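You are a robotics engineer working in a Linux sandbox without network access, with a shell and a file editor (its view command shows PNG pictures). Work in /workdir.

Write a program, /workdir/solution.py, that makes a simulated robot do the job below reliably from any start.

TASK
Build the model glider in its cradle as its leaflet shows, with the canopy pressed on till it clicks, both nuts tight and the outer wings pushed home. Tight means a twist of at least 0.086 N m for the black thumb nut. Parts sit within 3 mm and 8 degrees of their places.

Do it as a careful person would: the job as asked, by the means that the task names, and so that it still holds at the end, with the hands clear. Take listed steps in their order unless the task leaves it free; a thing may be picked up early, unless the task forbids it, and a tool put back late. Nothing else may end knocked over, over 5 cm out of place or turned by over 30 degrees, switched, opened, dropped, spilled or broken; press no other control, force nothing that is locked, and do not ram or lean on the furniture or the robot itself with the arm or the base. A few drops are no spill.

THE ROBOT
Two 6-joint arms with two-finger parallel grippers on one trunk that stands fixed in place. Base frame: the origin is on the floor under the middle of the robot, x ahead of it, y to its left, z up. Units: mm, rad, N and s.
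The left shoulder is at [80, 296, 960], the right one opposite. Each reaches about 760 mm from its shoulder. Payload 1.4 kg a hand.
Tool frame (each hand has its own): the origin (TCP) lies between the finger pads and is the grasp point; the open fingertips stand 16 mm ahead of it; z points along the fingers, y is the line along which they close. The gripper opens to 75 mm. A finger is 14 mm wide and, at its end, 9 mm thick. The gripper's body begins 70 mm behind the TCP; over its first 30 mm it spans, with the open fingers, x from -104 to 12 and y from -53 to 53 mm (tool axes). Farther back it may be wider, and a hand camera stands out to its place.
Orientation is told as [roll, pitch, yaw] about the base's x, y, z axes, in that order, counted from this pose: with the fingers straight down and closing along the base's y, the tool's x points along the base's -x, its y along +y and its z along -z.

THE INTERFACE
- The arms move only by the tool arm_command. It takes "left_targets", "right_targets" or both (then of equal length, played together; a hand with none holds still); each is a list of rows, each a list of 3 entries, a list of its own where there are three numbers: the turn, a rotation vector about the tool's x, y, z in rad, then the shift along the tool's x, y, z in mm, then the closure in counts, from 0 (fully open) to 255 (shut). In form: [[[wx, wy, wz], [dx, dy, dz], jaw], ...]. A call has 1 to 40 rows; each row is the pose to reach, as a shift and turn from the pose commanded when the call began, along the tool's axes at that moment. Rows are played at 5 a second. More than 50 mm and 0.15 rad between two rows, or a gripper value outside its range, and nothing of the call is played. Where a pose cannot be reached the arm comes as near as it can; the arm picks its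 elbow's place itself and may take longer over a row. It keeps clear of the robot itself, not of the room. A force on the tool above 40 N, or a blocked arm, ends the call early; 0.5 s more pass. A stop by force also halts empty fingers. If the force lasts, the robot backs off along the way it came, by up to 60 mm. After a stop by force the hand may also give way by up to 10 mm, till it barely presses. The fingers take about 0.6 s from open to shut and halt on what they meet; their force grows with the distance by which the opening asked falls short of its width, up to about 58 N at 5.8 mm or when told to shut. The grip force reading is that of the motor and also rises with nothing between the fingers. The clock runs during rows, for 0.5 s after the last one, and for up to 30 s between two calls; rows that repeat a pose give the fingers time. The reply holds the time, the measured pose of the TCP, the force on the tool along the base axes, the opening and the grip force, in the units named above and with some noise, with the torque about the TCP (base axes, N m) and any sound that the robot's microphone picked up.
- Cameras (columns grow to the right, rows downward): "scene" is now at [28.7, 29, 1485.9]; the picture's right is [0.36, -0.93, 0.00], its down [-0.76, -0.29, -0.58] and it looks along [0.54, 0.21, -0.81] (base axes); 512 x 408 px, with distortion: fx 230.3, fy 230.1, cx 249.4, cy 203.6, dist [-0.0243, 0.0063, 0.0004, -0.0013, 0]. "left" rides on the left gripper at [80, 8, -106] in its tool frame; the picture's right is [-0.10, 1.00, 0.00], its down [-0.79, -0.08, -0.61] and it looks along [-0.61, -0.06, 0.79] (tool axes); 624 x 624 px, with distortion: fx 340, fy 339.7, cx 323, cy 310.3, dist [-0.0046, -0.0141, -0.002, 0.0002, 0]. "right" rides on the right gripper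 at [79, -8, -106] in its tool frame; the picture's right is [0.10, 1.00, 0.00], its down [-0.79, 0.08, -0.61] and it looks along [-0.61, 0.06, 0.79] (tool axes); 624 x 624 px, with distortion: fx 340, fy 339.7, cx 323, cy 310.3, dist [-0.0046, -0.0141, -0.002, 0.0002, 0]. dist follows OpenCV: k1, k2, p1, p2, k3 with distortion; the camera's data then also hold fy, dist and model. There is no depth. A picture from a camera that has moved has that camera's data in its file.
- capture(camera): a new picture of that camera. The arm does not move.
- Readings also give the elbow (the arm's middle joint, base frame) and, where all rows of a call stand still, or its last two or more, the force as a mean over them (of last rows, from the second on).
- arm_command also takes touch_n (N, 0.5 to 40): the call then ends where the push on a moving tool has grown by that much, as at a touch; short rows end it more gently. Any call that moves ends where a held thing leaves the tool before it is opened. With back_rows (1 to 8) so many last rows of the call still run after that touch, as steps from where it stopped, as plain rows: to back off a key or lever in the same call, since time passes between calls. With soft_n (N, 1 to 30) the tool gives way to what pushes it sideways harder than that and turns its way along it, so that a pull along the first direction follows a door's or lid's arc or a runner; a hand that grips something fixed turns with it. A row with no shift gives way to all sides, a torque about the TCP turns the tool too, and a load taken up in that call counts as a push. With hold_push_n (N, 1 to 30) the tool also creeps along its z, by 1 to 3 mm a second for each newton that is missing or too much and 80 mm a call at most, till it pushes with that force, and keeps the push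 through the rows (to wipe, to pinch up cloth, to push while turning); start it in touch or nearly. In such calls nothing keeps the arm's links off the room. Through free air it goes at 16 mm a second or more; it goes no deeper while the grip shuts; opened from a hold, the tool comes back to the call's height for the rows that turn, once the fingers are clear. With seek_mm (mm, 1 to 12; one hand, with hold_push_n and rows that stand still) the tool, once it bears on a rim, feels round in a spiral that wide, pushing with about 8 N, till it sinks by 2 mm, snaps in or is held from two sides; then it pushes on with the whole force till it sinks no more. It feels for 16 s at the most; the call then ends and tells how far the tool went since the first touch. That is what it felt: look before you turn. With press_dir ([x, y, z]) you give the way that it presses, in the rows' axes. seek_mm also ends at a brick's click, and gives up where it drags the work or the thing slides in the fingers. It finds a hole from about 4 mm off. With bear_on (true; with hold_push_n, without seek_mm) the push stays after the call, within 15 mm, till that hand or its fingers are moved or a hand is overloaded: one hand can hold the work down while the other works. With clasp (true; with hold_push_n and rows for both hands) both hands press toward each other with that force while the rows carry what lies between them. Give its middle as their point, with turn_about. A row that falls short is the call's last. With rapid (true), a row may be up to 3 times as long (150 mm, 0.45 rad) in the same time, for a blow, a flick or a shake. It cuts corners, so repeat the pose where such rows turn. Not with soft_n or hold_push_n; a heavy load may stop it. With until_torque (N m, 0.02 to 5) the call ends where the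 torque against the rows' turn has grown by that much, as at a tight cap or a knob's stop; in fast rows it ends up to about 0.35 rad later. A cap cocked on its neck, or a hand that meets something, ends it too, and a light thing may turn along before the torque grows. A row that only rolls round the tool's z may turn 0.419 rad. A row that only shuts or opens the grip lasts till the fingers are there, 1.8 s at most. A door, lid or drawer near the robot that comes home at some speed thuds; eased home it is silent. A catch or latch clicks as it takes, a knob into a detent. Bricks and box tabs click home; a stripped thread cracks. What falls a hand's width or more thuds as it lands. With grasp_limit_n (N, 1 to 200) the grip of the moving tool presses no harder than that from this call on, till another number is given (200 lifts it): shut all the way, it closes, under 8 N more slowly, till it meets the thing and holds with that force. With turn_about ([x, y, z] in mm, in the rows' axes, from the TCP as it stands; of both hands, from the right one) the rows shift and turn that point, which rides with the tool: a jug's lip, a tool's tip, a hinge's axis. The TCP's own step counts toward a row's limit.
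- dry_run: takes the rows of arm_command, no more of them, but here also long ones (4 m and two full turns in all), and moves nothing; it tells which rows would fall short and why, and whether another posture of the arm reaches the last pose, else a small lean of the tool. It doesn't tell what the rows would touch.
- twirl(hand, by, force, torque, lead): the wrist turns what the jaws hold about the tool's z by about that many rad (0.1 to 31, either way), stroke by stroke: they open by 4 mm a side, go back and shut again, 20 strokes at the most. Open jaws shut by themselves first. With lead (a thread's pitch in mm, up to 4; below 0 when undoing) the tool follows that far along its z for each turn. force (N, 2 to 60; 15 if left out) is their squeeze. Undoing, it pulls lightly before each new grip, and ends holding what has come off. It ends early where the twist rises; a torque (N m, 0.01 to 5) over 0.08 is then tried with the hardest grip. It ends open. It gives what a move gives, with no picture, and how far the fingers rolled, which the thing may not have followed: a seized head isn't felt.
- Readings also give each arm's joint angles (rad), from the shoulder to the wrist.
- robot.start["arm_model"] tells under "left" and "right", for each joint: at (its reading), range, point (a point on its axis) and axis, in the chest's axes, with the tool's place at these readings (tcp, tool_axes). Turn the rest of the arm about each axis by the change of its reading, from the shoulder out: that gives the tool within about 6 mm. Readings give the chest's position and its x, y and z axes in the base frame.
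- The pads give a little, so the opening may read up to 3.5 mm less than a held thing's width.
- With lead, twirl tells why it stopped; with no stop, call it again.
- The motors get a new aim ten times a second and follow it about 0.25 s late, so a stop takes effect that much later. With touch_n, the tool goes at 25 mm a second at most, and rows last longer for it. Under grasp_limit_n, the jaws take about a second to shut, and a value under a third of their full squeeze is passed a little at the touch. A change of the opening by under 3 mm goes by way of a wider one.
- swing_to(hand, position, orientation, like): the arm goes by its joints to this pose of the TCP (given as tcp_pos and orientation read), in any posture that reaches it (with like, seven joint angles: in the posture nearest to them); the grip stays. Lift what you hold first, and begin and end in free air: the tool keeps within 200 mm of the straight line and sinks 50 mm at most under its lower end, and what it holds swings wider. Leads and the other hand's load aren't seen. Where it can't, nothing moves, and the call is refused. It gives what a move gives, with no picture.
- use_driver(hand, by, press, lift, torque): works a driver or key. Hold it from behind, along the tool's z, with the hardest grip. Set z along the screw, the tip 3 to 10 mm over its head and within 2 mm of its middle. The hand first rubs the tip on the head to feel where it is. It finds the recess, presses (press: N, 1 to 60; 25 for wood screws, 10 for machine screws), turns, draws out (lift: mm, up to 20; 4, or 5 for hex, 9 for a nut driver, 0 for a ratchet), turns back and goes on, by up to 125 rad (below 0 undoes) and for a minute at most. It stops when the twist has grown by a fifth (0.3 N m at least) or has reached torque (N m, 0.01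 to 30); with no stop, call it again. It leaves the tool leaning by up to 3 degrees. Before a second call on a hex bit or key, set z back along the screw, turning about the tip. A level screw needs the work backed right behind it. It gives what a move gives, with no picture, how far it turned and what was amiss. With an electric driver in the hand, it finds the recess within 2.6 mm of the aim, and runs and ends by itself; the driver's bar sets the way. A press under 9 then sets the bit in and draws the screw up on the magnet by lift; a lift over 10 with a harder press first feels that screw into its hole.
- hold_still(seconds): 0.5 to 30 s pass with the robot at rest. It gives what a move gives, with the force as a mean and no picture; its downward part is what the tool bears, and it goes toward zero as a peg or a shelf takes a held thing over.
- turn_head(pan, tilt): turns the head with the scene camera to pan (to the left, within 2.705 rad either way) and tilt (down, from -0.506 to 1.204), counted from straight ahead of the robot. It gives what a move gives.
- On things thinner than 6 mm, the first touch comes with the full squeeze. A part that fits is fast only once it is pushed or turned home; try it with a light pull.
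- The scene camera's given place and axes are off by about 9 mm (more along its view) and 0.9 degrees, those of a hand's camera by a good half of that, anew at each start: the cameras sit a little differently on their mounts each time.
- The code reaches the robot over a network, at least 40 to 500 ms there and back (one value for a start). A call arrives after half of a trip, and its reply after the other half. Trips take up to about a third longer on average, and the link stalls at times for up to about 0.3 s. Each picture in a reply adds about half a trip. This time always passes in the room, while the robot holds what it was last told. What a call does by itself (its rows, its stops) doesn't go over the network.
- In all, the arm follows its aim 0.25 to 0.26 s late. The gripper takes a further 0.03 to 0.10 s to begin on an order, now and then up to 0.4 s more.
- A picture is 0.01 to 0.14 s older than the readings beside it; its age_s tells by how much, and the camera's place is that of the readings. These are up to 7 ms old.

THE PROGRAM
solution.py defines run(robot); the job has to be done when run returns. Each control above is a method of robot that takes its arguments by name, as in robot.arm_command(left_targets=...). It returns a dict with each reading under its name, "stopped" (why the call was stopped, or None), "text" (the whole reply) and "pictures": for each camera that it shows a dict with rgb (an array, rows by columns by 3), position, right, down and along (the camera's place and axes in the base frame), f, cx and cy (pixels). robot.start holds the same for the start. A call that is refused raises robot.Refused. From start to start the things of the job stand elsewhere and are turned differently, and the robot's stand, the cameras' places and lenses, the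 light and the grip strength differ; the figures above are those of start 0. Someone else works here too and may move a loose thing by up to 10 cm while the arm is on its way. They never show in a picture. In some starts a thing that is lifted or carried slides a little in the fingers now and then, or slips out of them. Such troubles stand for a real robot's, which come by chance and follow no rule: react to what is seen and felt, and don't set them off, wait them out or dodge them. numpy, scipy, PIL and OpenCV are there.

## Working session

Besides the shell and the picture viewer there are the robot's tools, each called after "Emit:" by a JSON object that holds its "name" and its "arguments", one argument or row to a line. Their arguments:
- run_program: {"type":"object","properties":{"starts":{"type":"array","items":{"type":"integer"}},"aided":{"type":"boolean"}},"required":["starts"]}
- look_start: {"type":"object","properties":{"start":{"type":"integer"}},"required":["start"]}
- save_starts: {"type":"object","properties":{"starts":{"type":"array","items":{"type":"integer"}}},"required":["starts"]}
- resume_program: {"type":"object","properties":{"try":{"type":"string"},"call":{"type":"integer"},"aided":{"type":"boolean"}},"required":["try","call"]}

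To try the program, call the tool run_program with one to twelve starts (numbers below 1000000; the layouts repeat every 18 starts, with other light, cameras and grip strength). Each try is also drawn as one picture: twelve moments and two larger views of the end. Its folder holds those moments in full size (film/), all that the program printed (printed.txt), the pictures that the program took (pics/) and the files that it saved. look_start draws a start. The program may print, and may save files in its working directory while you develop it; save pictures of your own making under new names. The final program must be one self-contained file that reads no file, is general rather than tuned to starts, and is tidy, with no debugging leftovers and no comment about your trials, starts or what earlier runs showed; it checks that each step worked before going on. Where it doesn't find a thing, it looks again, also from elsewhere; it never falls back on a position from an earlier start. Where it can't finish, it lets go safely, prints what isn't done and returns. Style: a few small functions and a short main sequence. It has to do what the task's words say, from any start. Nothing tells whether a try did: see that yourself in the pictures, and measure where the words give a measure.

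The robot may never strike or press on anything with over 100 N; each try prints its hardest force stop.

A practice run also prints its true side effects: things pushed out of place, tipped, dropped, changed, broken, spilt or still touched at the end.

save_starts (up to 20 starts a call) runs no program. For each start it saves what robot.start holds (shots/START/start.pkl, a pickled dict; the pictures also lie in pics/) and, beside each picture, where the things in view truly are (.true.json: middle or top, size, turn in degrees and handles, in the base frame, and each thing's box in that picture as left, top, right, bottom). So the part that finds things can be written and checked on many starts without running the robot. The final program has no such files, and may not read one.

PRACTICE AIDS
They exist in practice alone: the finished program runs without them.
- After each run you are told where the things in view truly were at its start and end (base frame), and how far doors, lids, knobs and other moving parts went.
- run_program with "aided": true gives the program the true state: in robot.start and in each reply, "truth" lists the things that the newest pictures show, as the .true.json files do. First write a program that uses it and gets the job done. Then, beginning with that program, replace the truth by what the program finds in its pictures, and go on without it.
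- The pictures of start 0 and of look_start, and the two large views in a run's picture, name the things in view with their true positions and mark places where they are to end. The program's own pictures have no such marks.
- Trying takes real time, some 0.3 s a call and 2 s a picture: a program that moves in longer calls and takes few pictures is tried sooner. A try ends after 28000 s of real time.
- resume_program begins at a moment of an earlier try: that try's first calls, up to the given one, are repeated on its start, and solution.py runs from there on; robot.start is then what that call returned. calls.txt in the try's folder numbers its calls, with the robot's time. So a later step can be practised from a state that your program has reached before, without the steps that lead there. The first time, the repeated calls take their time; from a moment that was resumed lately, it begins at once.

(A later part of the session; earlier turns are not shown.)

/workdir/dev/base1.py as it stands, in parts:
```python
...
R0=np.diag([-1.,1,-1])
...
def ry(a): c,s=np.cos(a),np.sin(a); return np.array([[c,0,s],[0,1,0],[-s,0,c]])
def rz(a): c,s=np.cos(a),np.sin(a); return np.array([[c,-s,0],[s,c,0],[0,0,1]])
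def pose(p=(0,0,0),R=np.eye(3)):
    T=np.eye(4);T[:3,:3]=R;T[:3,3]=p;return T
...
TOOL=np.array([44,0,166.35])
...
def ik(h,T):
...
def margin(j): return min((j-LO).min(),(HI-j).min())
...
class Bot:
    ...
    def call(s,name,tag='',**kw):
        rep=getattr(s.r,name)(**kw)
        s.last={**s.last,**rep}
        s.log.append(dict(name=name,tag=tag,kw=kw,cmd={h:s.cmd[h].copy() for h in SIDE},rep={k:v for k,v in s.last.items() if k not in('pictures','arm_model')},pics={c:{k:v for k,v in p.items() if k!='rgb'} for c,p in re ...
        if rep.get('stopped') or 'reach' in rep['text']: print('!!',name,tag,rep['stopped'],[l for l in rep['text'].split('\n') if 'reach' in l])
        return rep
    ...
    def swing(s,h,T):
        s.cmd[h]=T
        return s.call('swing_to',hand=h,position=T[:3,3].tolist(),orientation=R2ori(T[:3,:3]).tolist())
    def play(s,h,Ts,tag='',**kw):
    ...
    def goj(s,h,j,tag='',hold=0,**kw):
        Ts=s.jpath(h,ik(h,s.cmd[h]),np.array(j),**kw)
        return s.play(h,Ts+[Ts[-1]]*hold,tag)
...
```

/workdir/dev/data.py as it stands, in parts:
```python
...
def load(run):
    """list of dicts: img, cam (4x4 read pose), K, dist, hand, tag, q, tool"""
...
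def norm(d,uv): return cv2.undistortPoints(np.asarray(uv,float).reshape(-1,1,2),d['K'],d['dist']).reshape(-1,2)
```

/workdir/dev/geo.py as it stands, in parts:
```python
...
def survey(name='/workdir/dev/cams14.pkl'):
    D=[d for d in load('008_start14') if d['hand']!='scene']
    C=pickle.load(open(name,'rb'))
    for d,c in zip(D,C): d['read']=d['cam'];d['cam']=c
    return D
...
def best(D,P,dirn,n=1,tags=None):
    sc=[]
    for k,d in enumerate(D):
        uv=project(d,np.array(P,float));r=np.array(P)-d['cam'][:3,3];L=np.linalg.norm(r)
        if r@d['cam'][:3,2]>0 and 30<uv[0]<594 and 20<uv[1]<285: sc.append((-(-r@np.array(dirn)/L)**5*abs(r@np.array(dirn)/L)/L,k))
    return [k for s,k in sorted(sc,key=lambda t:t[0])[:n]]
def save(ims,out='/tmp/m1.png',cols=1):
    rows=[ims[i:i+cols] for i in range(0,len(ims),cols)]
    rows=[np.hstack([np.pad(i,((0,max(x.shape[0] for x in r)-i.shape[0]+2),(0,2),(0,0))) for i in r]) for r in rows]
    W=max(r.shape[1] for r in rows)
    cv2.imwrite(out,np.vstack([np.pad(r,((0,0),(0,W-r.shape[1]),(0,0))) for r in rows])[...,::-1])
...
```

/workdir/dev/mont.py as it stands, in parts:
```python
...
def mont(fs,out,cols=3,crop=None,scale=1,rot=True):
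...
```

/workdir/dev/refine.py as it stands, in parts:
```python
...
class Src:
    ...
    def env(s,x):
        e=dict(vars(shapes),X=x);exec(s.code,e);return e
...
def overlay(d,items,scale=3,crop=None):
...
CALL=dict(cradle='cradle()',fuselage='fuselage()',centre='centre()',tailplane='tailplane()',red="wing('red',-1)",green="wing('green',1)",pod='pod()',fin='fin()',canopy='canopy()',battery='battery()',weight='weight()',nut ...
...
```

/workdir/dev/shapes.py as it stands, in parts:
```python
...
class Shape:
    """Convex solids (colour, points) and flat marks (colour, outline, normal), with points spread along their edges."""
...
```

View /workdir/start0/pics/000_scene.png

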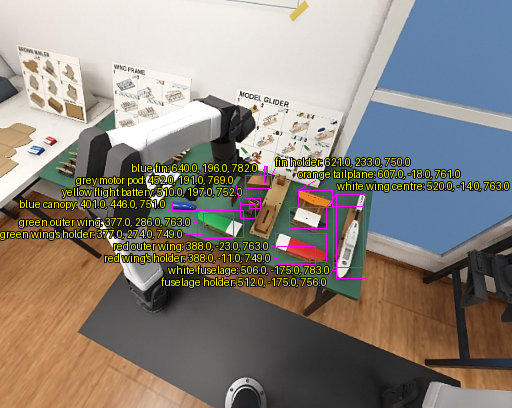

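```bash
cd /workdir; cat dev/refine.py dev/errfit.py dev/geo.py dev/mont.py; ls shots/0 shots/0/pics src pics; cat shots/0/pics/000_scene.true.json | head -c 5000
```

```text
import sys,re; sys.path.insert(0,'/workdir/dev')
from geo import *
import shapes
from shapes import Shape
import scipy.sparse as sp
from scipy.ndimage import map_coordinates
class Src:
    def __init__(s,f):
        s.f=f;s.text=open(f).read();s.pat=r'~(-?[\d.]+)'
        s.x=np.array([float(v) for v in re.findall(s.pat,s.text)]);k=iter(range(999))
        s.code=compile(re.sub(s.pat,lambda m:f'X[{next(k)}]',s.text),'m','exec')
    def env(s,x):
        e=dict(vars(shapes),X=x);exec(s.code,e);return e
    def write(s,x,f):
        k=iter(x);open(f,'w').write(re.sub(s.pat,lambda m:'~%.2f'%next(k),s.text))
def corners(sm): return np.vstack([s[1] for s in sm[0]]+[m[1] for m in sm[1]])
def search(im,uv,nn,L,gamma=1):
    t=np.arange(-L-1,L+1.01,.5);tt=np.stack([-nn[:,1],nn[:,0]],1);pr=0
    for o in (-1,0,1):
        Q=(uv+o*tt)[:,None]+t[None,:,None]*nn[:,None]
        pr=pr+cv2.remap(im,Q[...,0].astype('f4'),Q[...,1].astype('f4'),cv2.INTER_CUBIC,borderMode=cv2.BORDER_REPLICATE)/3
    g=np.linalg.norm(pr[:,2:]-pr[:,:-2],axis=2);t=t[1:-1]
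    c=g[:,1:-1];pk=(c>=g[:,:-2])&(c>g[:,2:]);off=.25*(g[:,:-2]-g[:,2:])/np.minimum(g[:,:-2]+g[:,2:]-2*c,-1e-6)
    pos=t[1:-1]+off*pk;sc=pk*np.sqrt(c)*np.exp(-.5*(pos/(L*.6))**2);k=sc.argmax(1);i=np.arange(len(k))
    return pos[i,k],c[i,k]*pk[i,k]
def overlay(d,items,scale=3,crop=None):
    im=cv2.resize(img(d),None,fx=scale,fy=scale,interpolation=cv2.INTER_CUBIC);U=[]
    for S,T in items:
        eye=(inv(T)@d['cam'][:,3])[:3];k=S.outline(eye);uv=project(d,S.points[k]@T[:3,:3].T+T[:3,3]);U.append(uv)
        for u in (uv+.5)*scale-.5:
            if 0<u[0]<im.shape[1]-1 and 0<u[1]<im.shape[0]-1: im[int(round(u[1])),int(round(u[0]))]=(255,0,255);im[int(round(u[1]))-1,int(round(u[0]))]=(255,255,255)
    U=np.vstack(U);lo=np.clip(U.min(0)-8,0,600);hi=np.clip(U.max(0)+8,20,624)
    if crop is not None: lo,hi=np.array(crop[:2]),np.array(crop[2:])
    return im[int(lo[1]*scale):int(hi[1]*scale),int(lo[0]*scale):int(hi[0]*scale)][::-1,::-1].copy()
CALL=dict(cradle='cradle()',fuselage='fuselage()',centre='centre()',tailplane='tailplane()',red="wing('red',-1)",green="wing('green',1)",pod='pod()',fin='fin()',canopy='canopy()',battery='battery()',weight='weight()',nut='nut()',nut2='nut()')
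def at(x,y,z,a,off=(0,0,0)): return pose([x,y,z],rz(np.radians(a)))@pose(off)
TRUE=dict(cradle=at(354,-65,740,0),fuselage=at(434,-367,757,5,(-59,0,0)),centre=at(380,-193,758,-15),tailplane=at(464,-216,758,-15),red=at(257,-231,758,4,(0,85,0)),green=at(263,89,758,9,(0,-85,0)),
  pod=at(410,271,740,266,(-3.3,0,0)),fin=at(496,38,760,6,(-8.5,0,0)),canopy=at(359,57,740,74),battery=at(278,230,740,95),weight=at(412,-18,740,0),nut=at(357,161,740,0),nut2=at(546,84,740,0))
if __name__=='__main__':
    D=survey();src=Src(sys.argv[1]);x=src.x.copy();x0=x.copy()
    try: T=pickle.load(open('/workdir/dev/poses14.pkl','rb'))
    except: T={k:v.copy() for k,v in TRUE.items()}
    B=pickle.load(open('/workdir/dev/ba_008_start14.pkl','rb'));ci,pi,ob,n=B['obs'];ok=n<1.2;ok&=np.bincount(pi[ok],minlength=pi.max()+1)[pi]>=3;ci,pi,ob=ci[ok],np.unique(pi[ok],return_inverse=True)[1],ob[ok]
    IM=[img(d).astype('f4') for d in D];names=list(CALL);N=len(D);nx=len(x);tot=6*N+6*len(names)+nx
    masks={}
    for h in SIDE:
        m=(np.percentile(np.array([i.max(2) for i,d in zip(IM,D) if d['hand']==h]),70,axis=0)<95).astype('u1');m[:250]=0
        masks[h]=cv2.dilate(cv2.morphologyEx(m,cv2.MORPH_CLOSE,np.ones((21,21))),np.ones((13,13)))
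    def sk(v):
        K=np.zeros((len(v),3,3));K[:,0,1]=-v[:,2];K[:,0,2]=v[:,1];K[:,1,2]=-v[:,0];return K-K.transpose(0,2,1)
    for it,(L,ps) in enumerate(eval(sys.argv[2])):
        env=src.env(x);SM={k:eval(v,env) for k,v in CALL.items()};S={k:Shape(*v) for k,v in SM.items()}
        dV={k:np.zeros(S[k].corners.shape+(nx,)) for k in names}
        for i in range(nx):
            e=src.env(x+1e-3*np.eye(nx)[i])
            for k in names: dV[k][...,i]=(corners(eval(CALL[k],e))-S[k].corners)/1e-3
        H=np.zeros((tot,tot));g=np.zeros(tot);stat={k:[] for k in names}
        for c,d in enumerate(D):
            C=d['cam']
            for b,k in enumerate(names):
                s=S[k];A=T[k];mid=A[:3,:3]@s.middle+A[:3,3]
                if np.linalg.norm(mid-C[:3,3])>330+s.radius or (mid-C[:3,3])@C[:3,2]<0: continue
                idx=s.outline((inv(A)@C[:,3])[:3]);P=s.points[idx]@A[:3,:3].T+A[:3,3];uv=project(d,P);z=(P-C[:3,3])@C[:3,2]
                ok=(uv.min(1)>8)&(uv.max(1)<615)&(z>50)&(z<380)&(P[:,2]>(T[k][2,3]+.1 if k=='fin' else 0));idx,P,uv=idx[ok],P[ok],uv[ok]
                ok=masks[d['hand']][uv[:,1].astype(int),uv[:,0].astype(int)]==0
                for o in names:
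                    if o!=k and len(P): I=inv(T[o]);ok&=~S[o].hides(P@I[:3,:3].T+I[:3,3],(I@C[:,3])[:3],1.)
                idx,P,uv=idx[ok],P[ok],uv[ok]
                if len(idx)<8: continue
                J=np.stack([(project(d,P+.01*e)-uv)/.01 for e in np.eye(3)],2);tg=np.einsum('nij,nj->ni',J,s.along[idx]@A[:3,:3].T);tl=np.linalg.norm(tg,axis=1);nn=np.c_[-tg[:,1],tg[:,0]]/tl[:,None]
                r,st=search(IM[c],uv,nn,L);G=np.einsum('ni,nij->nj',nn,J)
                w=(st>8)*np.minimum(st/40,1)*np.minimum(tl*s.length[idx]/3,1)/(1+(r/(L/5))**2)**2/max(1,L/3)**2
                dP=dV[k][s.ia[idx]]*(1-s.t[idx])[...,None]+dV[k][s.ib[idx]]*s.t[idx][...,None]
                Jr=np.c_[-G,-np.cross(P-C[:3,3],G),G,np.cross(P-A[:3,3],G),np.einsum('ni,nij->nj',G@A[:3,:3],dP)]
                col=np.r_[6*c+np.arange(6),6*N+6*b+np.arange(6),6*N+6*len(names)+np.arange(nx)]
                H[np.ix_(col,col)]+=Jr.T@(Jr*w[:,None]);g[col]+=Jr.T@(w*r);stat[k]+=list(np.abs(r[st>8]))
        # feature tracks (structure eliminated)
        C=np.array([d['cam'] for d in D]);ray=np.einsum('nij,nj->ni',C[ci,:3,:3],np.c_[ob,np.ones(len(ob))]);ray/=np.linalg.norm(ray,axis=1)[:,None];wt=np.ones(len(ob))
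        for _ in range(2):
            A=(np.eye(3)-ray[:,:,None]*ray[:,None])*wt[:,None,None];V=np.zeros((pi.max()+1,3,3));b=np.zeros((pi.max()+1,3));np.add.at(V,pi,A);np.add.at(b,pi,np.einsum('nij,nj->ni',A,C[ci,:3,3]))
            X=np.linalg.solve(V+1e-12*np.eye(3),b[...,None])[...,0];wt=1e4/((X[pi]-C[ci,:3,3])**2).sum(1)
        R=C[ci,:3,:3];v=X[pi]-C[ci,:3,3];c=np.einsum('nji,nj->ni',R,v);z=np.maximum(c[:,2],30);e=(ob-c[:,:2]/z[:,None])*340;w=(c[:,2]>50)/(1+(e**2).sum(1)/.5)*.7
        Jp=np.zeros((len(z),2,3));Jp[:,0,0]=Jp[:,1,1]=340/z;Jp[:,:,2]=-340*c[:,:2]/z[:,None]**2;sw=np.sqrt(w)[:,None,None]
        JX=Jp@R.transpose(0,2,1)*sw;JC=np.concatenate([-JX,JX@sk(v)],2);rows=np.arange(2*len(z)).reshape(-1,2,1)
        A=sp.csr_matrix((JC.ravel(),(np.broadcast_to(rows,JC.shape).ravel(),np.broadcast_to((ci*6)[:,None,None]+np.arange(6),JC.shape).ravel())),shape=(2*len(z),6*N))
        Bm=sp.csr_matrix((JX.ravel(),(np.broadcast_to(rows,JX.shape).ravel(),np.broadcast_to((pi*3)[:,None,None]+np.arange(3),JX.shape).ravel())),shape=(2*len(z),3*len(X)))
        r=(e*sw[:,0]).ravel();V=np.zeros((len(X),3,3));np.add.at(V,pi,JX.transpose(0,2,1)@JX);Vi=sp.bsr_matrix((np.linalg.inv(V+1e-9*np.eye(3)),np.arange(len(X)),np.arange(len(X)+1))).tocsr();W=A.T@Bm
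        H[:6*N,:6*N]+=(A.T@A-W@Vi@W.T).toarray()+np.diag(np.tile([.02]*3+[500]*3,N));g[:6*N]+=A.T@r-W@(Vi@(Bm.T@r))
        for b,k in enumerate(names):
            sxy=.1 if k=='cradle' else .4;pw=1/np.array([sxy,sxy,.03,3e-4,3e-4,1e-4 if k=='cradle' else .006])**2
            if k=='cradle': pw[:2]=1e-3
            col=6*N+6*b+np.arange(6);H[col,col]+=pw;g[col]+=pw*np.r_[TRUE[k][:3,3]-T[k][:3,3],rotvec(TRUE[k][:3,:3]@T[k][:3,:3].T)]
        col=np.arange(tot-nx,tot);pw=np.where(np.abs(x0)<1,1/.1**2,1.)/ps**2;H[col,col]+=pw+2;g[col]+=pw*(x0-x)
        dx=np.linalg.solve(H,g)
        for c,d in enumerate(D): d['cam']=pose(d['cam'][:3,3]+dx[6*c:6*c+3],rotm(dx[6*c+3:6*c+6])@d['cam'][:3,:3])
        for b,k in enumerate(names): v=dx[6*N+6*b:];T[k]=pose(T[k][:3,3]+v[:3],rotm(v[3:6])@T[k][:3,:3])
        x=x+dx[-nx:]
        if it%4==3: print(it,L,'feat %.2f'%np.median(np.abs(e)),' '.join(f'{k}:{np.median(v):.2f}' for k,v in stat.items()))
    for k in names: print(k,T[k][:3,3]-TRUE[k][:3,3],np.degrees(rotvec(T[k][:3,:3]@TRUE[k][:3,:3].T)),end='; ')
    src.write(x,'/workdir/dev/models_fit.py');pickle.dump(T,open('/workdir/dev/poses14.pkl','wb'));pickle.dump([d['cam'] for d in D],open('/workdir/dev/cams14.pkl','wb'))
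import sys; sys.path.insert(0,'/workdir/dev')
from data import *
from scipy.optimize import least_squares
np.set_printoptions(precision=2,suppress=True,linewidth=170)
def torques(h,j):
    def U(j):
        a=j[1]+j[2]-A2
        e=L1*np.cos(j[1]);w=e+L2*np.cos(a);T=fk(h,j)
        return 9.81e-3*(1.4*e*.5+1.0*(e+w)/2+0.45*w+0.4*((T[:3,3]-T[:3,:3]@TOOL)[2]-960)+0.7*((T@[-44,0,-100,1])[2]-960)+0.08*((T@[80,0,-106,1])[2]-960))
    return np.array([-(U(j+1e-4*e)-U(j-1e-4*e))/2e-4 for e in np.eye(6)])
if __name__=='__main__':
  run=sys.argv[1]
  D=[d for d in load(run) if d['hand']!='scene']
  B=pickle.load(open(f'/workdir/dev/ba_{run}.pkl','rb'))
  for k,d in enumerate(D):
    d['true']=B['C'][k];d['cnt']=B['cnt'][k];d['j']=ik(d['hand'],d['tool']);d['tau']=torques(d['hand'],d['j']);d['mount']=inv(d['tool'])@d['cam']
    d['dir']=np.sign(d['j']-D[k-1]['j']) if k and D[k-1]['hand']==d['hand'] else np.zeros(6)
  G=[d for d in D if d['cnt']>45]
  for h in SIDE: print(h,np.mean([d['mount'][:3,3] for d in D if d['hand']==h],0),np.std([d['mount'][:3,3] for d in D if d['hand']==h],0))
  def model(x,d,terms):
    o=7+(d['hand']=='left')*(6+6*len(terms));p=x[o:]
    j=d['j'].copy()
    for i,t in enumerate(terms): j=j+p[6+6*i:12+6*i]*1e-3*{'o':1,'c':d['tau'],'b':np.tanh(d['tau']/0.05),'d':d['dir'],'s':np.sin(d['j']),'k':np.cos(d['j'])}[t]
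    T=fk(d['hand'],j)@d['mount']@pose(p[:3],rotm(p[3:6]*1e-3))
    return pose(rotm(x[3:6]*1e-3)@(T[:3,3]-[400,0,900])*(1+x[6]*1e-3)+[400,0,900]+x[:3],rotm(x[3:6]*1e-3)@T[:3,:3])
  def err(x,terms): return np.array([np.r_[model(x,d,terms)[:3,3]-d['true'][:3,3],d['tool'][:3,:3].T@rotvec(model(x,d,terms)[:3,:3]@d['true'][:3,:3].T)*200] for d in G])
  for terms in ('','o','oc','ob','ocb','ocbd','ocbsk'):
    n=7+2*(6+6*len(terms))
    r=least_squares(lambda x:np.r_[err(x,terms).ravel(),x*0.02],np.zeros(n),loss='soft_l1',max_nfev=12)
    e=err(r.x,terms);print(terms,'rms',np.sqrt((e**2).mean(0)),'med',np.median(np.abs(e),0))
    if terms in('ocb','ocbd'):
        print(r.x[:7]);print(r.x[7:].reshape(2,-1,6))
import sys; sys.path.insert(0,'/workdir/dev')
from data import *
np.set_printoptions(precision=2,suppress=True,linewidth=170)
def survey(name='/workdir/dev/cams14.pkl'):
    D=[d for d in load('008_start14') if d['hand']!='scene']
    C=pickle.load(open(name,'rb'))
    for d,c in zip(D,C): d['read']=d['cam'];d['cam']=c
    return D
def ortho(d,O,u,v,ur,vr,s=5,grid=10,label=''):
    """rectify onto plane O+a*u+b*v ; a to the right, b upward"""
    A,B=np.meshgrid(np.arange(ur[0],ur[1],1/s),np.arange(vr[1],vr[0],-1/s))
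    uv=project(d,np.array(O)+A[...,None]*np.array(u)+B[...,None]*np.array(v)).astype('f4')
    im=cv2.remap(img(d),uv[...,0],uv[...,1],cv2.INTER_CUBIC)
    if grid:
      for a in range(int(np.ceil(ur[0]/grid))*grid,int(ur[1]),grid):
        x=int(round((a-ur[0])*s))
        for b in range(int(np.ceil(vr[0]/grid))*grid,int(vr[1]),grid):
            cv2.drawMarker(im,(x,int(round((vr[1]-b)*s))),(255,0,255),cv2.MARKER_CROSS,4)
        if (a//grid)%2==0: cv2.putText(im,str(a),(x-10,im.shape[0]-4),0,0.38,(0,255,255))
      for b in range(int(np.ceil(vr[0]/grid))*grid,int(vr[1]),grid): cv2.putText(im,str(b),(0,int((vr[1]-b)*s)+4),0,0.38,(0,255,255))
    cv2.putText(im,label,(30,12),0,0.45,(255,255,0))
    return im
def best(D,P,dirn,n=1,tags=None):
    sc=[]
    for k,d in enumerate(D):
        uv=project(d,np.array(P,float));r=np.array(P)-d['cam'][:3,3];L=np.linalg.norm(r)
        if r@d['cam'][:3,2]>0 and 30<uv[0]<594 and 20<uv[1]<285: sc.append((-(-r@np.array(dirn)/L)**5*abs(r@np.array(dirn)/L)/L,k))
    return [k for s,k in sorted(sc,key=lambda t:t[0])[:n]]
def save(ims,out='/tmp/m1.png',cols=1):
    rows=[ims[i:i+cols] for i in range(0,len(ims),cols)]
    rows=[np.hstack([np.pad(i,((0,max(x.shape[0] for x in r)-i.shape[0]+2),(0,2),(0,0))) for i in r]) for r in rows]
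    W=max(r.shape[1] for r in rows)
    cv2.imwrite(out,np.vstack([np.pad(r,((0,0),(0,W-r.shape[1]),(0,0))) for r in rows])[...,::-1])
def tri(D,obs):
    H=np.zeros((3,3));g=np.zeros(3)
    for k,uv in obs:
        d=D[k];r=d['cam'][:3,:3]@np.r_[norm(d,uv)[0],1];r/=np.linalg.norm(r);A=np.eye(3)-np.outer(r,r);H+=A;g+=A@d['cam'][:3,3]
    return np.linalg.solve(H,g)
import sys,glob
from PIL import Image, ImageDraw
def mont(fs,out,cols=3,crop=None,scale=1,rot=True):
    ims=[]
    for f in fs:
        im=Image.open(f).convert('RGB')
        if rot and 'scene' not in f: im=im.rotate(180)
        if crop: im=im.crop(crop)
        if scale!=1: im=im.resize((int(im.width*scale),int(im.height*scale)),Image.LANCZOS)
        ImageDraw.Draw(im).text((3,3),f.split('/')[-1],fill=(255,0,255))
        ims.append(im)
    w,h=ims[0].size; rows=(len(ims)+cols-1)//cols
    M=Image.new('RGB',(w*cols,h*rows))
    for i,im in enumerate(ims): M.paste(im,((i%cols)*w,(i//cols)*h))
    M.save(out)
pics:

shots/0:
pics
start.pkl

shots/0/pics:
000_left.json
000_left.png
000_left.true.json
000_right.json
000_right.png
000_right.true.json
000_scene.json
000_scene.png
000_scene.true.json

src:
{"time_s": 0.0, "things": [{"name": "white fuselage", "centre": [506.0, -175.0, 783.0], "size": [36.0, 349.0, 73.0], "yaw": -95.0, "tilt": 0, "foot_top_z": [747.0, 820.0], "box": [336, 194, 365, 278]}, {"name": "brass nose weight", "centre": [495.0, 285.0, 752.0], "size": [14.0, 14.0, 24.0], "yaw": -49.0, "tilt": 0, "foot_top_z": [740.0, 764.0]}, {"name": "yellow flight battery", "centre": [510.0, 197.0, 752.0], "size": [18.0, 40.0, 24.0], "yaw": 170.0, "tilt": 0, "foot_top_z": [740.0, 764.0], "box": [249, 198, 260, 208]}, {"name": "white wing centre", "centre": [520.0, -14.0, 763.0], "size": [141.0, 56.0, 10.0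], "yaw": -93.0, "tilt": 0, "foot_top_z": [758.0, 768.0], "box": [289, 207, 326, 228]}, {"name": "orange tailplane", "centre": [607.0, -18.0, 761.0], "size": [132.0, 42.0, 6.0], "yaw": -93.0, "tilt": 0, "foot_top_z": [758.0, 764.0], "box": [298, 190, 332, 207]}, {"name": "grey motor pod", "centre": [452.0, 191.0, 769.0], "size": [60.0, 51.0, 58.0], "yaw": 91.0, "tilt": 0, "foot_top_z": [740.0, 798.0], "box": [240, 204, 255, 218]}, {"name": "blue fin", "centre": [640.0, 196.0, 782.0], "size": [6.0, 42.0, 67.0], "yaw": -75.0, "tilt": 0, "foot_top_z": [749.0, 816.0], "box": [264, 166, 267, 182]}, {"name": "red outer wing", "centre": [388.0, -23.0, 763.0], "size": [170.0, 56.0, 10.0], "yaw": -91.0, "tilt": 0, "foot_top_z": [758.0, 768.0], "box": [275, 233, 326, 261]}, {"name": "green outer wing", "centre": [377.0, 286.0, 763.0], "size": [170.0, 56.0, 10.0], "yaw": -92.0, "tilt": 0, "foot_top_z": [758.0, 768.0], "box": [197, 210, 243, 237]}, {"name": "blue canopy", "centre": [401.0, 446.0, 751.0], "size": [34.0, 92.0, 22.0], "yaw": 16.0, "tilt": 0, "foot_top_z": [740.0, 762.0], "box": [172, 201, 197, 210]}, {"name": "black thumb nut", "centre": [469.0, 450.0, 745.0], "size": [18.0, 17.0, 11.0], "yaw": 14.0, "tilt": 0, "foot_top_z": [740.0, 751.0]}, {"name": "black thumb nut", "centre": [508.0, 415.0, 745.0], "size": [18.0, 17.0, 11.0], "yaw": -89.0, "tilt": 0, "foot_top_z": [740.0, 751.0]}, {"name": "green wing's holder", "centre": [377.0, 274.0, 749.0], "size": [120.0, 60.0, 18.0], "yaw": -92.0, "tilt": 0, "foot_top_z": [740.0, 758.0], "box": [203, 213, 233, 238]}, {"name": "red wing's holder", "centre": [388.0, -11.0, 749.0], "size": [120.0, 60.0, 18.0], "yaw": -91.0, "tilt": 0, "foot_top_z": [740.0, 758.0], "box": [277, 246, 315, 264]}, {"name": "fin holder", "centre": [621.0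, 233.0, 750.0], "size": [120.0, 50.0, 20.0], "yaw": -75.0, "tilt": 0, "foot_top_z": [740.0, 760.0], "box": [245, 175, 271, 188]}, {"name": "fuselage holder", "centre": [512.0, -175.0, 756.0], "size": [52.0, 250.0, 32.0], "yaw": -95.0, "tilt": 0, "foot_top_z": [740.0, 772.0], "box": [333, 206, 363, 267]}]}
```

```bash
cd /workdir/dev; cat > /tmp/ov.py <<'E'
import sys; sys.path.insert(0,'/workdir/dev')
from refine import *
D=survey();src=Src('/workdir/dev/models_fit.py');env=src.env(src.x);S={k:Shape(*eval(v,env)) for k,v in CALL.items()}
T=pickle.load(open('/workdir/dev/poses14.pkl','rb'))
print([(i,d['tag']) for i,d in enumerate(D)])
ims=[]
for k in sys.argv[1].split(','):
    A=T[k];mid=A[:3,:3]@S[k].middle+A[:3,3]
    for dirn in eval(sys.argv[2]):
        dirn=np.array(dirn,float);dirn/=np.linalg.norm(dirn)
        c=best(D,mid,A[:3,:3]@dirn,1)[0]
        ims.append(overlay(D[c],[(S[k],A)],scale=int(sys.argv[3])))
save(ims,'/tmp/m1.png',int(sys.argv[4]))
E
python /tmp/ov.py fuselage "[(0,0,1),(0,1,1),(0,-1,1)]" 2 1
```

```text
[(0, 'all'), (1, 'all'), (2, 'all'), (3, 'all'), (4, 'all'), (5, 'fus'), (6, 'fus'), (7, 'fus'), (8, 'fus'), (9, 'fus'), (10, 'fus'), (11, 'nose'), (12, 'nose'), (13, 'nose'), (14, 'nose'), (15, 'seat'), (16, 'seat'), (17, 'seat'), (18, 'seat'), (19, 'seat'), (20, 'tail'), (21, 'tail'), (22, 'tail'), (23, 'tail'), (24, 'centre'), (25, 'centre'), (26, 'centre'), (27, 'centre'), (28, 'centre'), (29, 'tailplane'), (30, 'tailplane'), (31, 'tailplane'), (32, 'tailplane'), (33, 'red'), (34, 'red'), (35, 'red'), (36, 'red'), (37, 'cradle'), (38, 'cradle'), (39, 'cradle'), (40, 'cradle'), (41, 'cradle'), (42, 'block'), (43, 'block'), (44, 'block'), (45, 'block'), (46, 'block'), (47, 'post'), (48, 'post'), (49, 'post'), (50, 'leaflet'), (51, 'leaflet'),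 (52, 'leaflet'), (53, 'all'), (54, 'all'), (55, 'all'), (56, 'cradle'), (57, 'cradle'), (58, 'cradle'), (59, 'cradle'), (60, 'weight'), (61, 'weight'), (62, 'weight'), (63, 'fin'), (64, 'fin'), (65, 'fin'), (66, 'fin'), (67, 'fin'), (68, 'fin'), (69, 'canopy'), (70, 'canopy'), (71, 'canopy'), (72, 'canopy'), (73, 'canopy'), (74, 'canopy'), (75, 'green'), (76, 'green'), (77, 'green'), (78, 'green'), (79, 'green'), (80, 'nut'), (81, 'nut'), (82, 'nut'), (83, 'nut'), (84, 'battery'), (85, 'battery'), (86, 'battery'), (87, 'pod'), (88, 'pod'), (89, 'pod'), (90, 'pod'), (91, 'pod'), (92, 'pod'), (93, 'pod'), (94, 'pod'), (95, 'leaflet'), (96, 'leaflet'), (97, 'leaflet')]
```

View /tmp/m1.png

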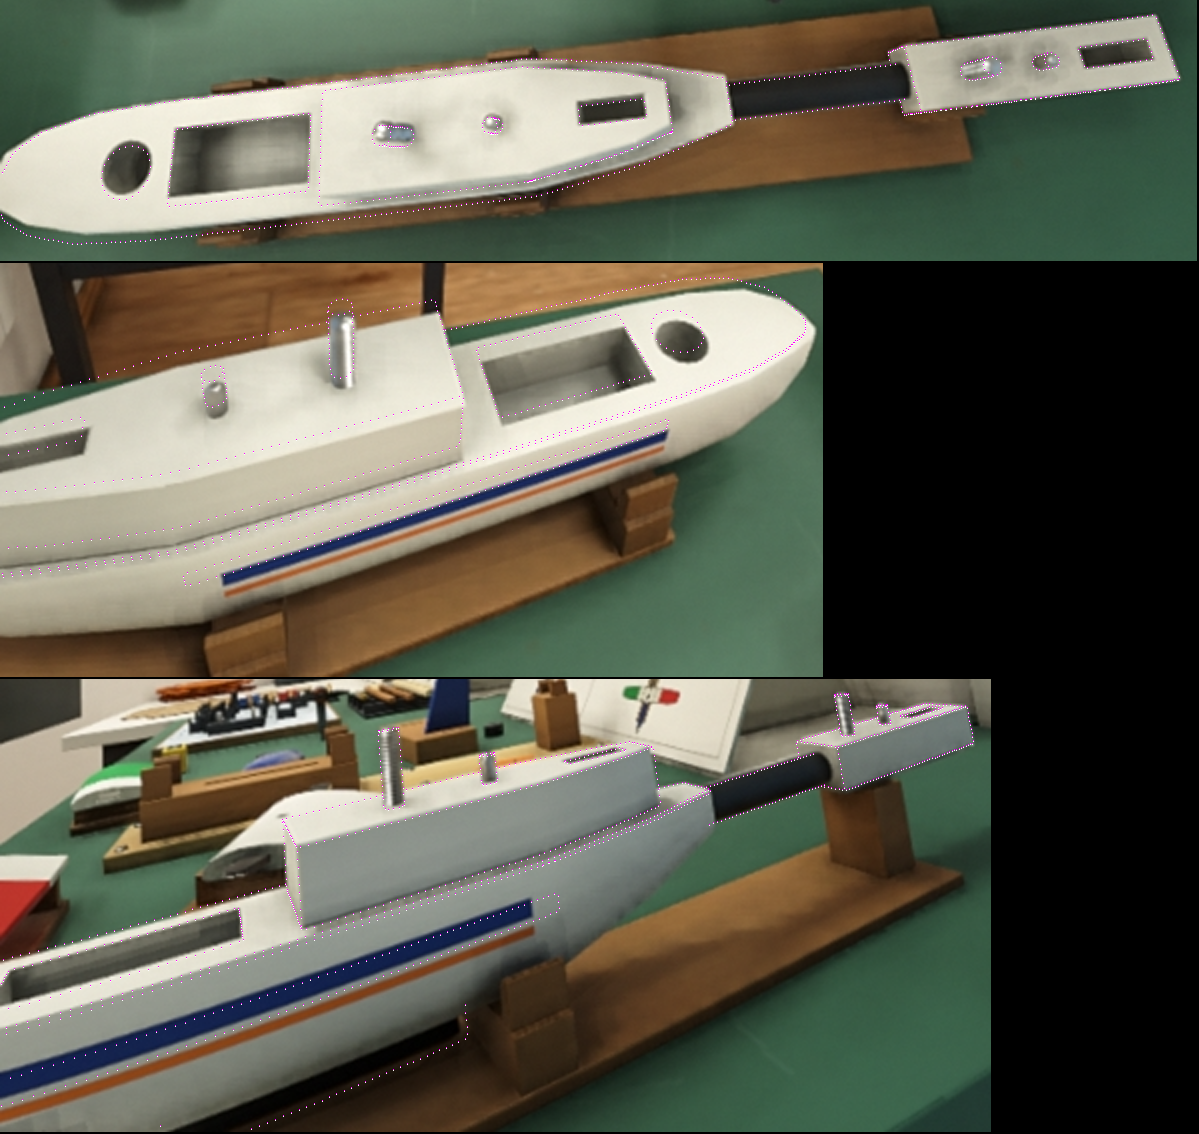

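```bash
cd /workdir/dev; cat > /tmp/lay.py <<'E'
import json,glob
import numpy as np
names={'white fuselage':'fus','brass nose weight':'wt','yellow flight battery':'bat','white wing centre':'cen','orange tailplane':'tp','grey motor pod':'pod','blue fin':'fin','red outer wing':'red','green outer wing':'grn','blue canopy':'can','black thumb nut':'nut'}
for s in range(18):
    seen={}
    for f in glob.glob(f'/workdir/shots/{s}/pics/*.true.json'):
        for t in json.load(open(f))['things']:
            seen[(t['name'],tuple(t['centre']))]=t
    print(s,' '.join(f"{names[n]}({c[0]:.0f},{c[1]:.0f},{t['yaw']+90:.0f})" for (n,c),t in sorted(seen.items()) if n in names))
    o={n for n,c in seen if n not in names}
print(o)
E
python /tmp/lay.py; python -c "
from mont import *
mont([f'/workdir/shots/{s}/pics/000_scene.png' for s in range(18)],'/tmp/m1.png',cols=5,crop=(110,90,400,320),scale=1.2)"; python -c "
from mont import *
import glob
fs=sorted(glob.glob('/workdir/runs/008_start14/pics/*.png'))
mont([fs[i] for i in (3,4,56,57)],'/tmp/m2.png',cols=2)"
```

```text
0 nut(469,450,104) nut(508,415,1) can(401,446,106) fin(640,196,15) wt(495,285,41) grn(377,286,-2) pod(452,191,181) tp(607,-18,-3) red(388,-23,-1) fus(506,-175,-5) cen(520,-14,-3) bat(510,197,260)
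1 nut(587,294,18) nut(620,378,13) can(476,383,137) fin(633,153,8) wt(381,431,-66) grn(369,188,26) pod(496,217,144) tp(583,-94,-9) red(353,-82,-6) fus(521,-233,-2) cen(497,-81,-9) bat(353,62,67)
2 nut(507,241,240) nut(574,133,6) can(501,163,10) fin(607,-6,3) wt(514,49,22) grn(382,115,7) pod(635,181,10) tp(571,-220,3) red(366,-213,-2) fus(477,-384,4) cen(484,-225,3) bat(487,6,196)
3 nut(618,270,43) nut(670,345,23) can(384,375,261) fin(578,112,30) wt(570,287,15) grn(385,185,-23) pod(463,328,-20) tp(597,-149,-27) red(396,-117,-15) fus(564,-285,5) cen(519,-110,-27) bat(556,383,197)
4 nut(346,343,220) nut(472,-16,105) can(568,313,122) fin(577,93,8) wt(564,231,38) grn(327,223,-11) pod(440,160,113) tp(537,-130,-9) red(345,-84,-7) fus(439,-266,-2) cen(451,-117,-9) bat(383,397,156)
5 nut(513,348,-6) nut(589,389,94) can(557,455,203) fin(571,156,-2) wt(348,143,95) grn(376,262,3) pod(481,202,33) tp(527,-45,34) red(301,-63,-4) fus(490,-227,-6) cen(454,-93,34) bat(425,400,104)
6 nut(359,454,99) nut(473,400,29) can(600,487,157) fin(502,211,-12) wt(281,402,-21) grn(306,240,6) pod(397,186,176) tp(553,-33,-21) red(314,-14,0) fus(582,-177,-1) cen(472,-1,-21) bat(413,336,151)
7 nut(644,223,32) nut(654,266,-16) can(492,361,-3) fin(569,123,26) wt(467,200,-54) grn(397,214,-7) pod(363,54,190) tp(575,-64,4) red(383,-107,-11) fus(530,-273,2) cen(488,-71,4) bat(565,270,7)
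8 nut(563,138,21) nut(566,371,-21) can(421,355,37) fin(495,177,4) wt(516,86,-24) grn(367,182,11) pod(638,360,-16) tp(564,-73,14) red(377,-146,-2) fus(602,-283,2) cen(480,-95,14) bat(338,65,190)
9 nut(399,224,219) nut(439,210,35) can(381,315,103) fin(571,53,-6) wt(403,164,123) grn(330,137,0) pod(471,113,-46) tp(541,-173,-33) red(329,-185,-14) fus(433,-316,0) cen(468,-125,-33) bat(501,342,183)
10 nut(515,428,100) nut(544,365,155) can(597,490,191) fin(559,215,0) wt(350,182,-14) grn(358,332,-33) pod(434,190,199) tp(516,25,17) red(318,13,8) fus(563,-136,0) cen(433,0,17) bat(490,267,129)
11 nut(449,276,22) nut(499,256,-35) can(466,193,-17) fin(584,58,10) wt(265,281,200) grn(332,129,2) pod(426,87,38) tp(532,-162,-25) red(309,-164,-2) fus(454,-323,2) cen(453,-125,-25) bat(394,262,-47)
12 nut(531,170,103) nut(587,223,28) can(440,225,106) fin(632,28,2) wt(522,228,101) grn(404,50,-3) pod(523,96,213) tp(577,-184,-12) red(385,-252,-4) fus(622,-354,2) cen(492,-166,-12) bat(358,183,-84)
13 nut(522,286,-2) nut(606,216,-31) can(301,312,-81) fin(601,52,4) wt(527,124,-66) grn(320,160,-4) pod(442,31,6) tp(556,-159,31) red(326,-142,-29) fus(421,-330,-1) cen(481,-203,31) bat(394,190,270)
14 nut(357,161,-75) nut(546,84,248) can(359,57,74) fin(496,38,6) wt(412,-18,125) grn(263,89,9) pod(410,271,266) tp(464,-216,-15) red(257,-231,4) fus(434,-367,5) cen(380,-193,-15) bat(278,230,95)
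15 nut(381,235,219) nut(558,64,239) can(465,264,208) fin(499,78,0) wt(357,287,265) grn(287,113,-11) pod(389,119,107) tp(511,-175,3) red(301,-167,14) fus(488,-317,-6) cen(424,-180,3) bat(229,343,243)
16 nut(451,170,-25) nut(558,113,179) can(388,134,88) fin(516,39,2) wt(377,37,190) grn(283,198,-1) pod(470,102,52) tp(475,-209,-35) red(257,-145,0) fus(512,-334,6) cen(403,-159,-35) bat(427,347,176)
17 nut(491,65,-27) nut(496,259,246) can(459,164,62) fin(574,31,3) wt(359,180,147) grn(370,69,0) pod(581,255,-75) tp(566,-187,11) red(381,-239,-1) fus(499,-374,-1) cen(481,-203,11) bat(565,170,241)
{"red wing's holder", 'tailplane holder', 'brass joiner tube', 'wing jig'}
```

View /tmp/m1.png

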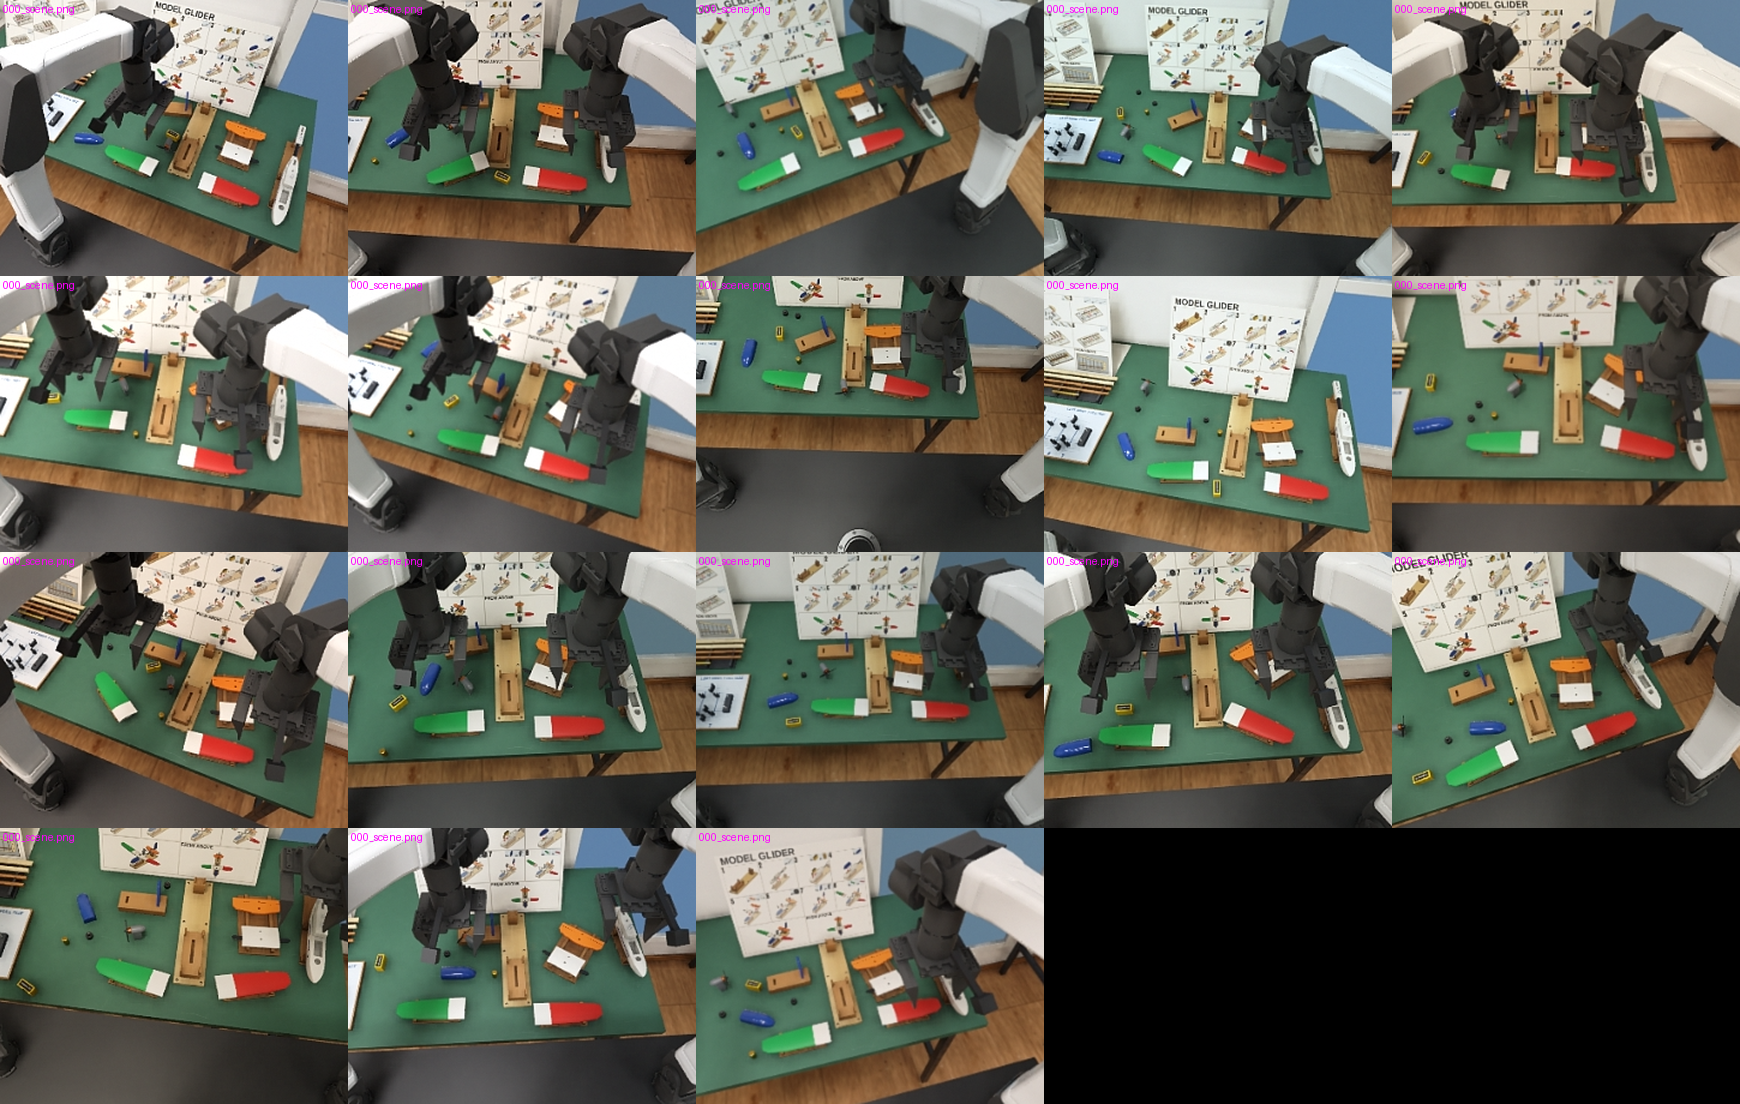

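View /tmp/m2.png

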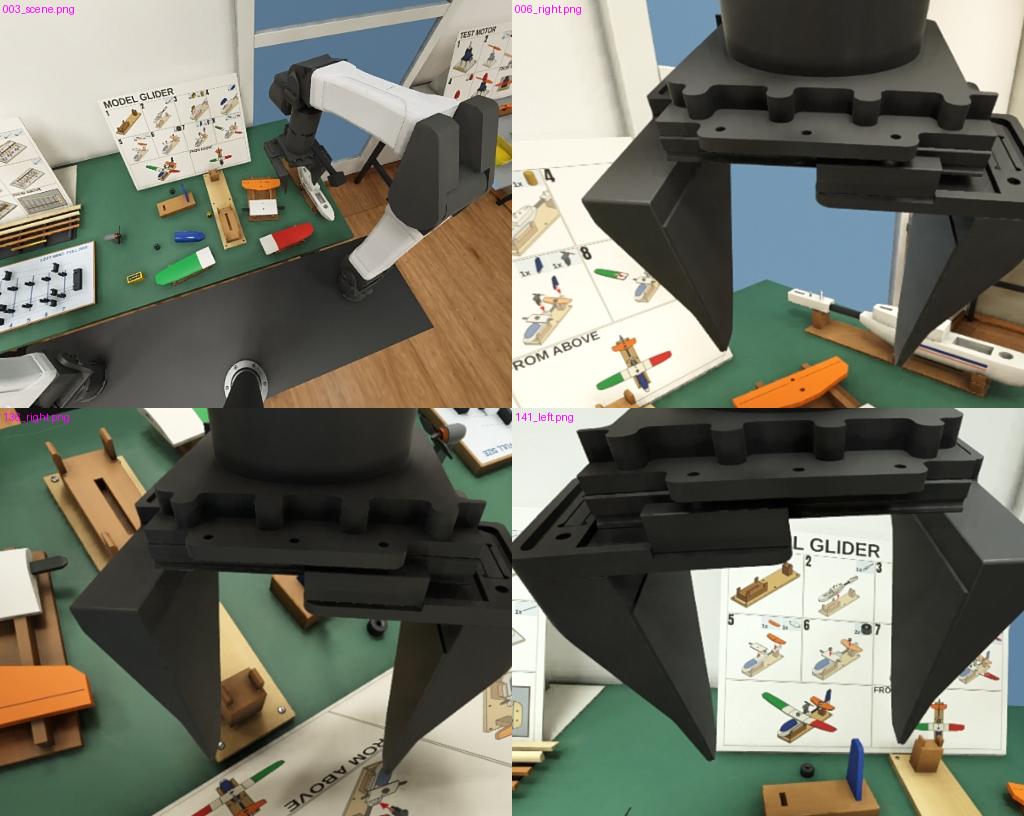

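```bash
cd /workdir/dev; cat > /tmp/exp.py <<'E'
def run(robot):
    b=Bot(robot)
    TR=pose([400,-130,1040],rz(0.3)@ry(0.25)@R0)
    b.swing('right',TR)
    b.swing('left',pose([380,330,1000],ry(-0.9)@R0))
    for jaw in (0,64,128,192,255,0):
        b.jaw['left']=jaw; b.play('left',[b.cmd['left']]*5); b.call('capture','own%d'%jaw,camera='left')
    P=[340,-120,915]
    for k,(yaw,tilt,roll,jaw) in enumerate([(-0.95,1.5,0,0),(-0.95,1.5,0.8,0),(-0.95,1.5,1.57,0),(-0.95,1.5,1.57,255),(-0.95,1.5,-0.8,128),(-0.95,1.5,-1.57,128),(-0.95,1.5,-2.0,128),(-0.95,1.5,0,200)]):
        T=pose(P,rz(yaw)@ry(-tilt)@R0@rz(roll)); j=ik('left',T); print(k,np.round(j,2),margin(j))
        if k==0: b.goj('left',ik('left',T@pose([0,0,-60])))
        b.jaw['left']=jaw; b.goj('left',j,hold=4); b.call('capture','side%d'%k,camera='right'); b.call('capture','sideown%d'%k,camera='left')
    b.save()
E
cat base1.py /tmp/exp.py > /workdir/solution.py; python - <<'E'
import sys; sys.path.insert(0,'/workdir/dev')
from kin import *
P=[340,-120,915]
for k,(yaw,tilt,roll,jaw) in enumerate([(-0.95,1.5,0,0),(-0.95,1.5,0.8,0),(-0.95,1.5,1.57,0),(-0.95,1.5,1.57,255),(-0.95,1.5,-0.8,128),(-0.95,1.5,-1.57,128),(-0.95,1.5,-2.0,128),(-0.95,1.5,0,200)]):
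    T=pose(P,rz(yaw)@ry(-tilt)@R0@rz(roll)); j=ik('left',T); print(k,np.round(j,2),margin(j),np.round(T[:3,3]-T[:3,:3]@TOOL))
print(ik('right',pose([400,-130,1040],rz(0.3)@ry(0.25)@R0)), ik('left',pose([380,330,1000],ry(-0.9)@R0)))
E
```

```text
0 [-1.    0.48  2.38 -1.22  0.05  0.  ] 0.32077303734844786 [245.  12. 971.]
1 [-1.09  0.54  2.37 -1.26  0.14 -0.79] 0.2717120768245582 [219.  -5. 957.]
2 [-1.13  0.66  2.36 -1.38  0.18 -1.56] 0.1539314034406194 [208. -11. 927.]
3 [-1.13  0.66  2.36 -1.38  0.18 -1.56] 0.1539314034406194 [208. -11. 927.]
4 [-0.91  0.53  2.38 -1.27 -0.04  0.8 ] 0.26360144821653697 [270.  32. 957.]
5 [-0.87  0.65  2.38 -1.4  -0.08  1.56] 0.14058281326121613 [279.  41. 927.]
6 [-0.88  0.73  2.38 -1.47 -0.07  2.  ] 0.06391992089959109 [275.  39. 909.]
7 [-1.    0.48  2.38 -1.22  0.05  0.  ] 0.32077303734844786 [245.  12. 971.]
[ 0.43416058  1.67342089 -1.16327225  2.87928876  0.03309842 -0.13003744] [ 0.13735029 -0.43143515  2.30457208  0.37306806 -0.1074589  -0.08570879]
```

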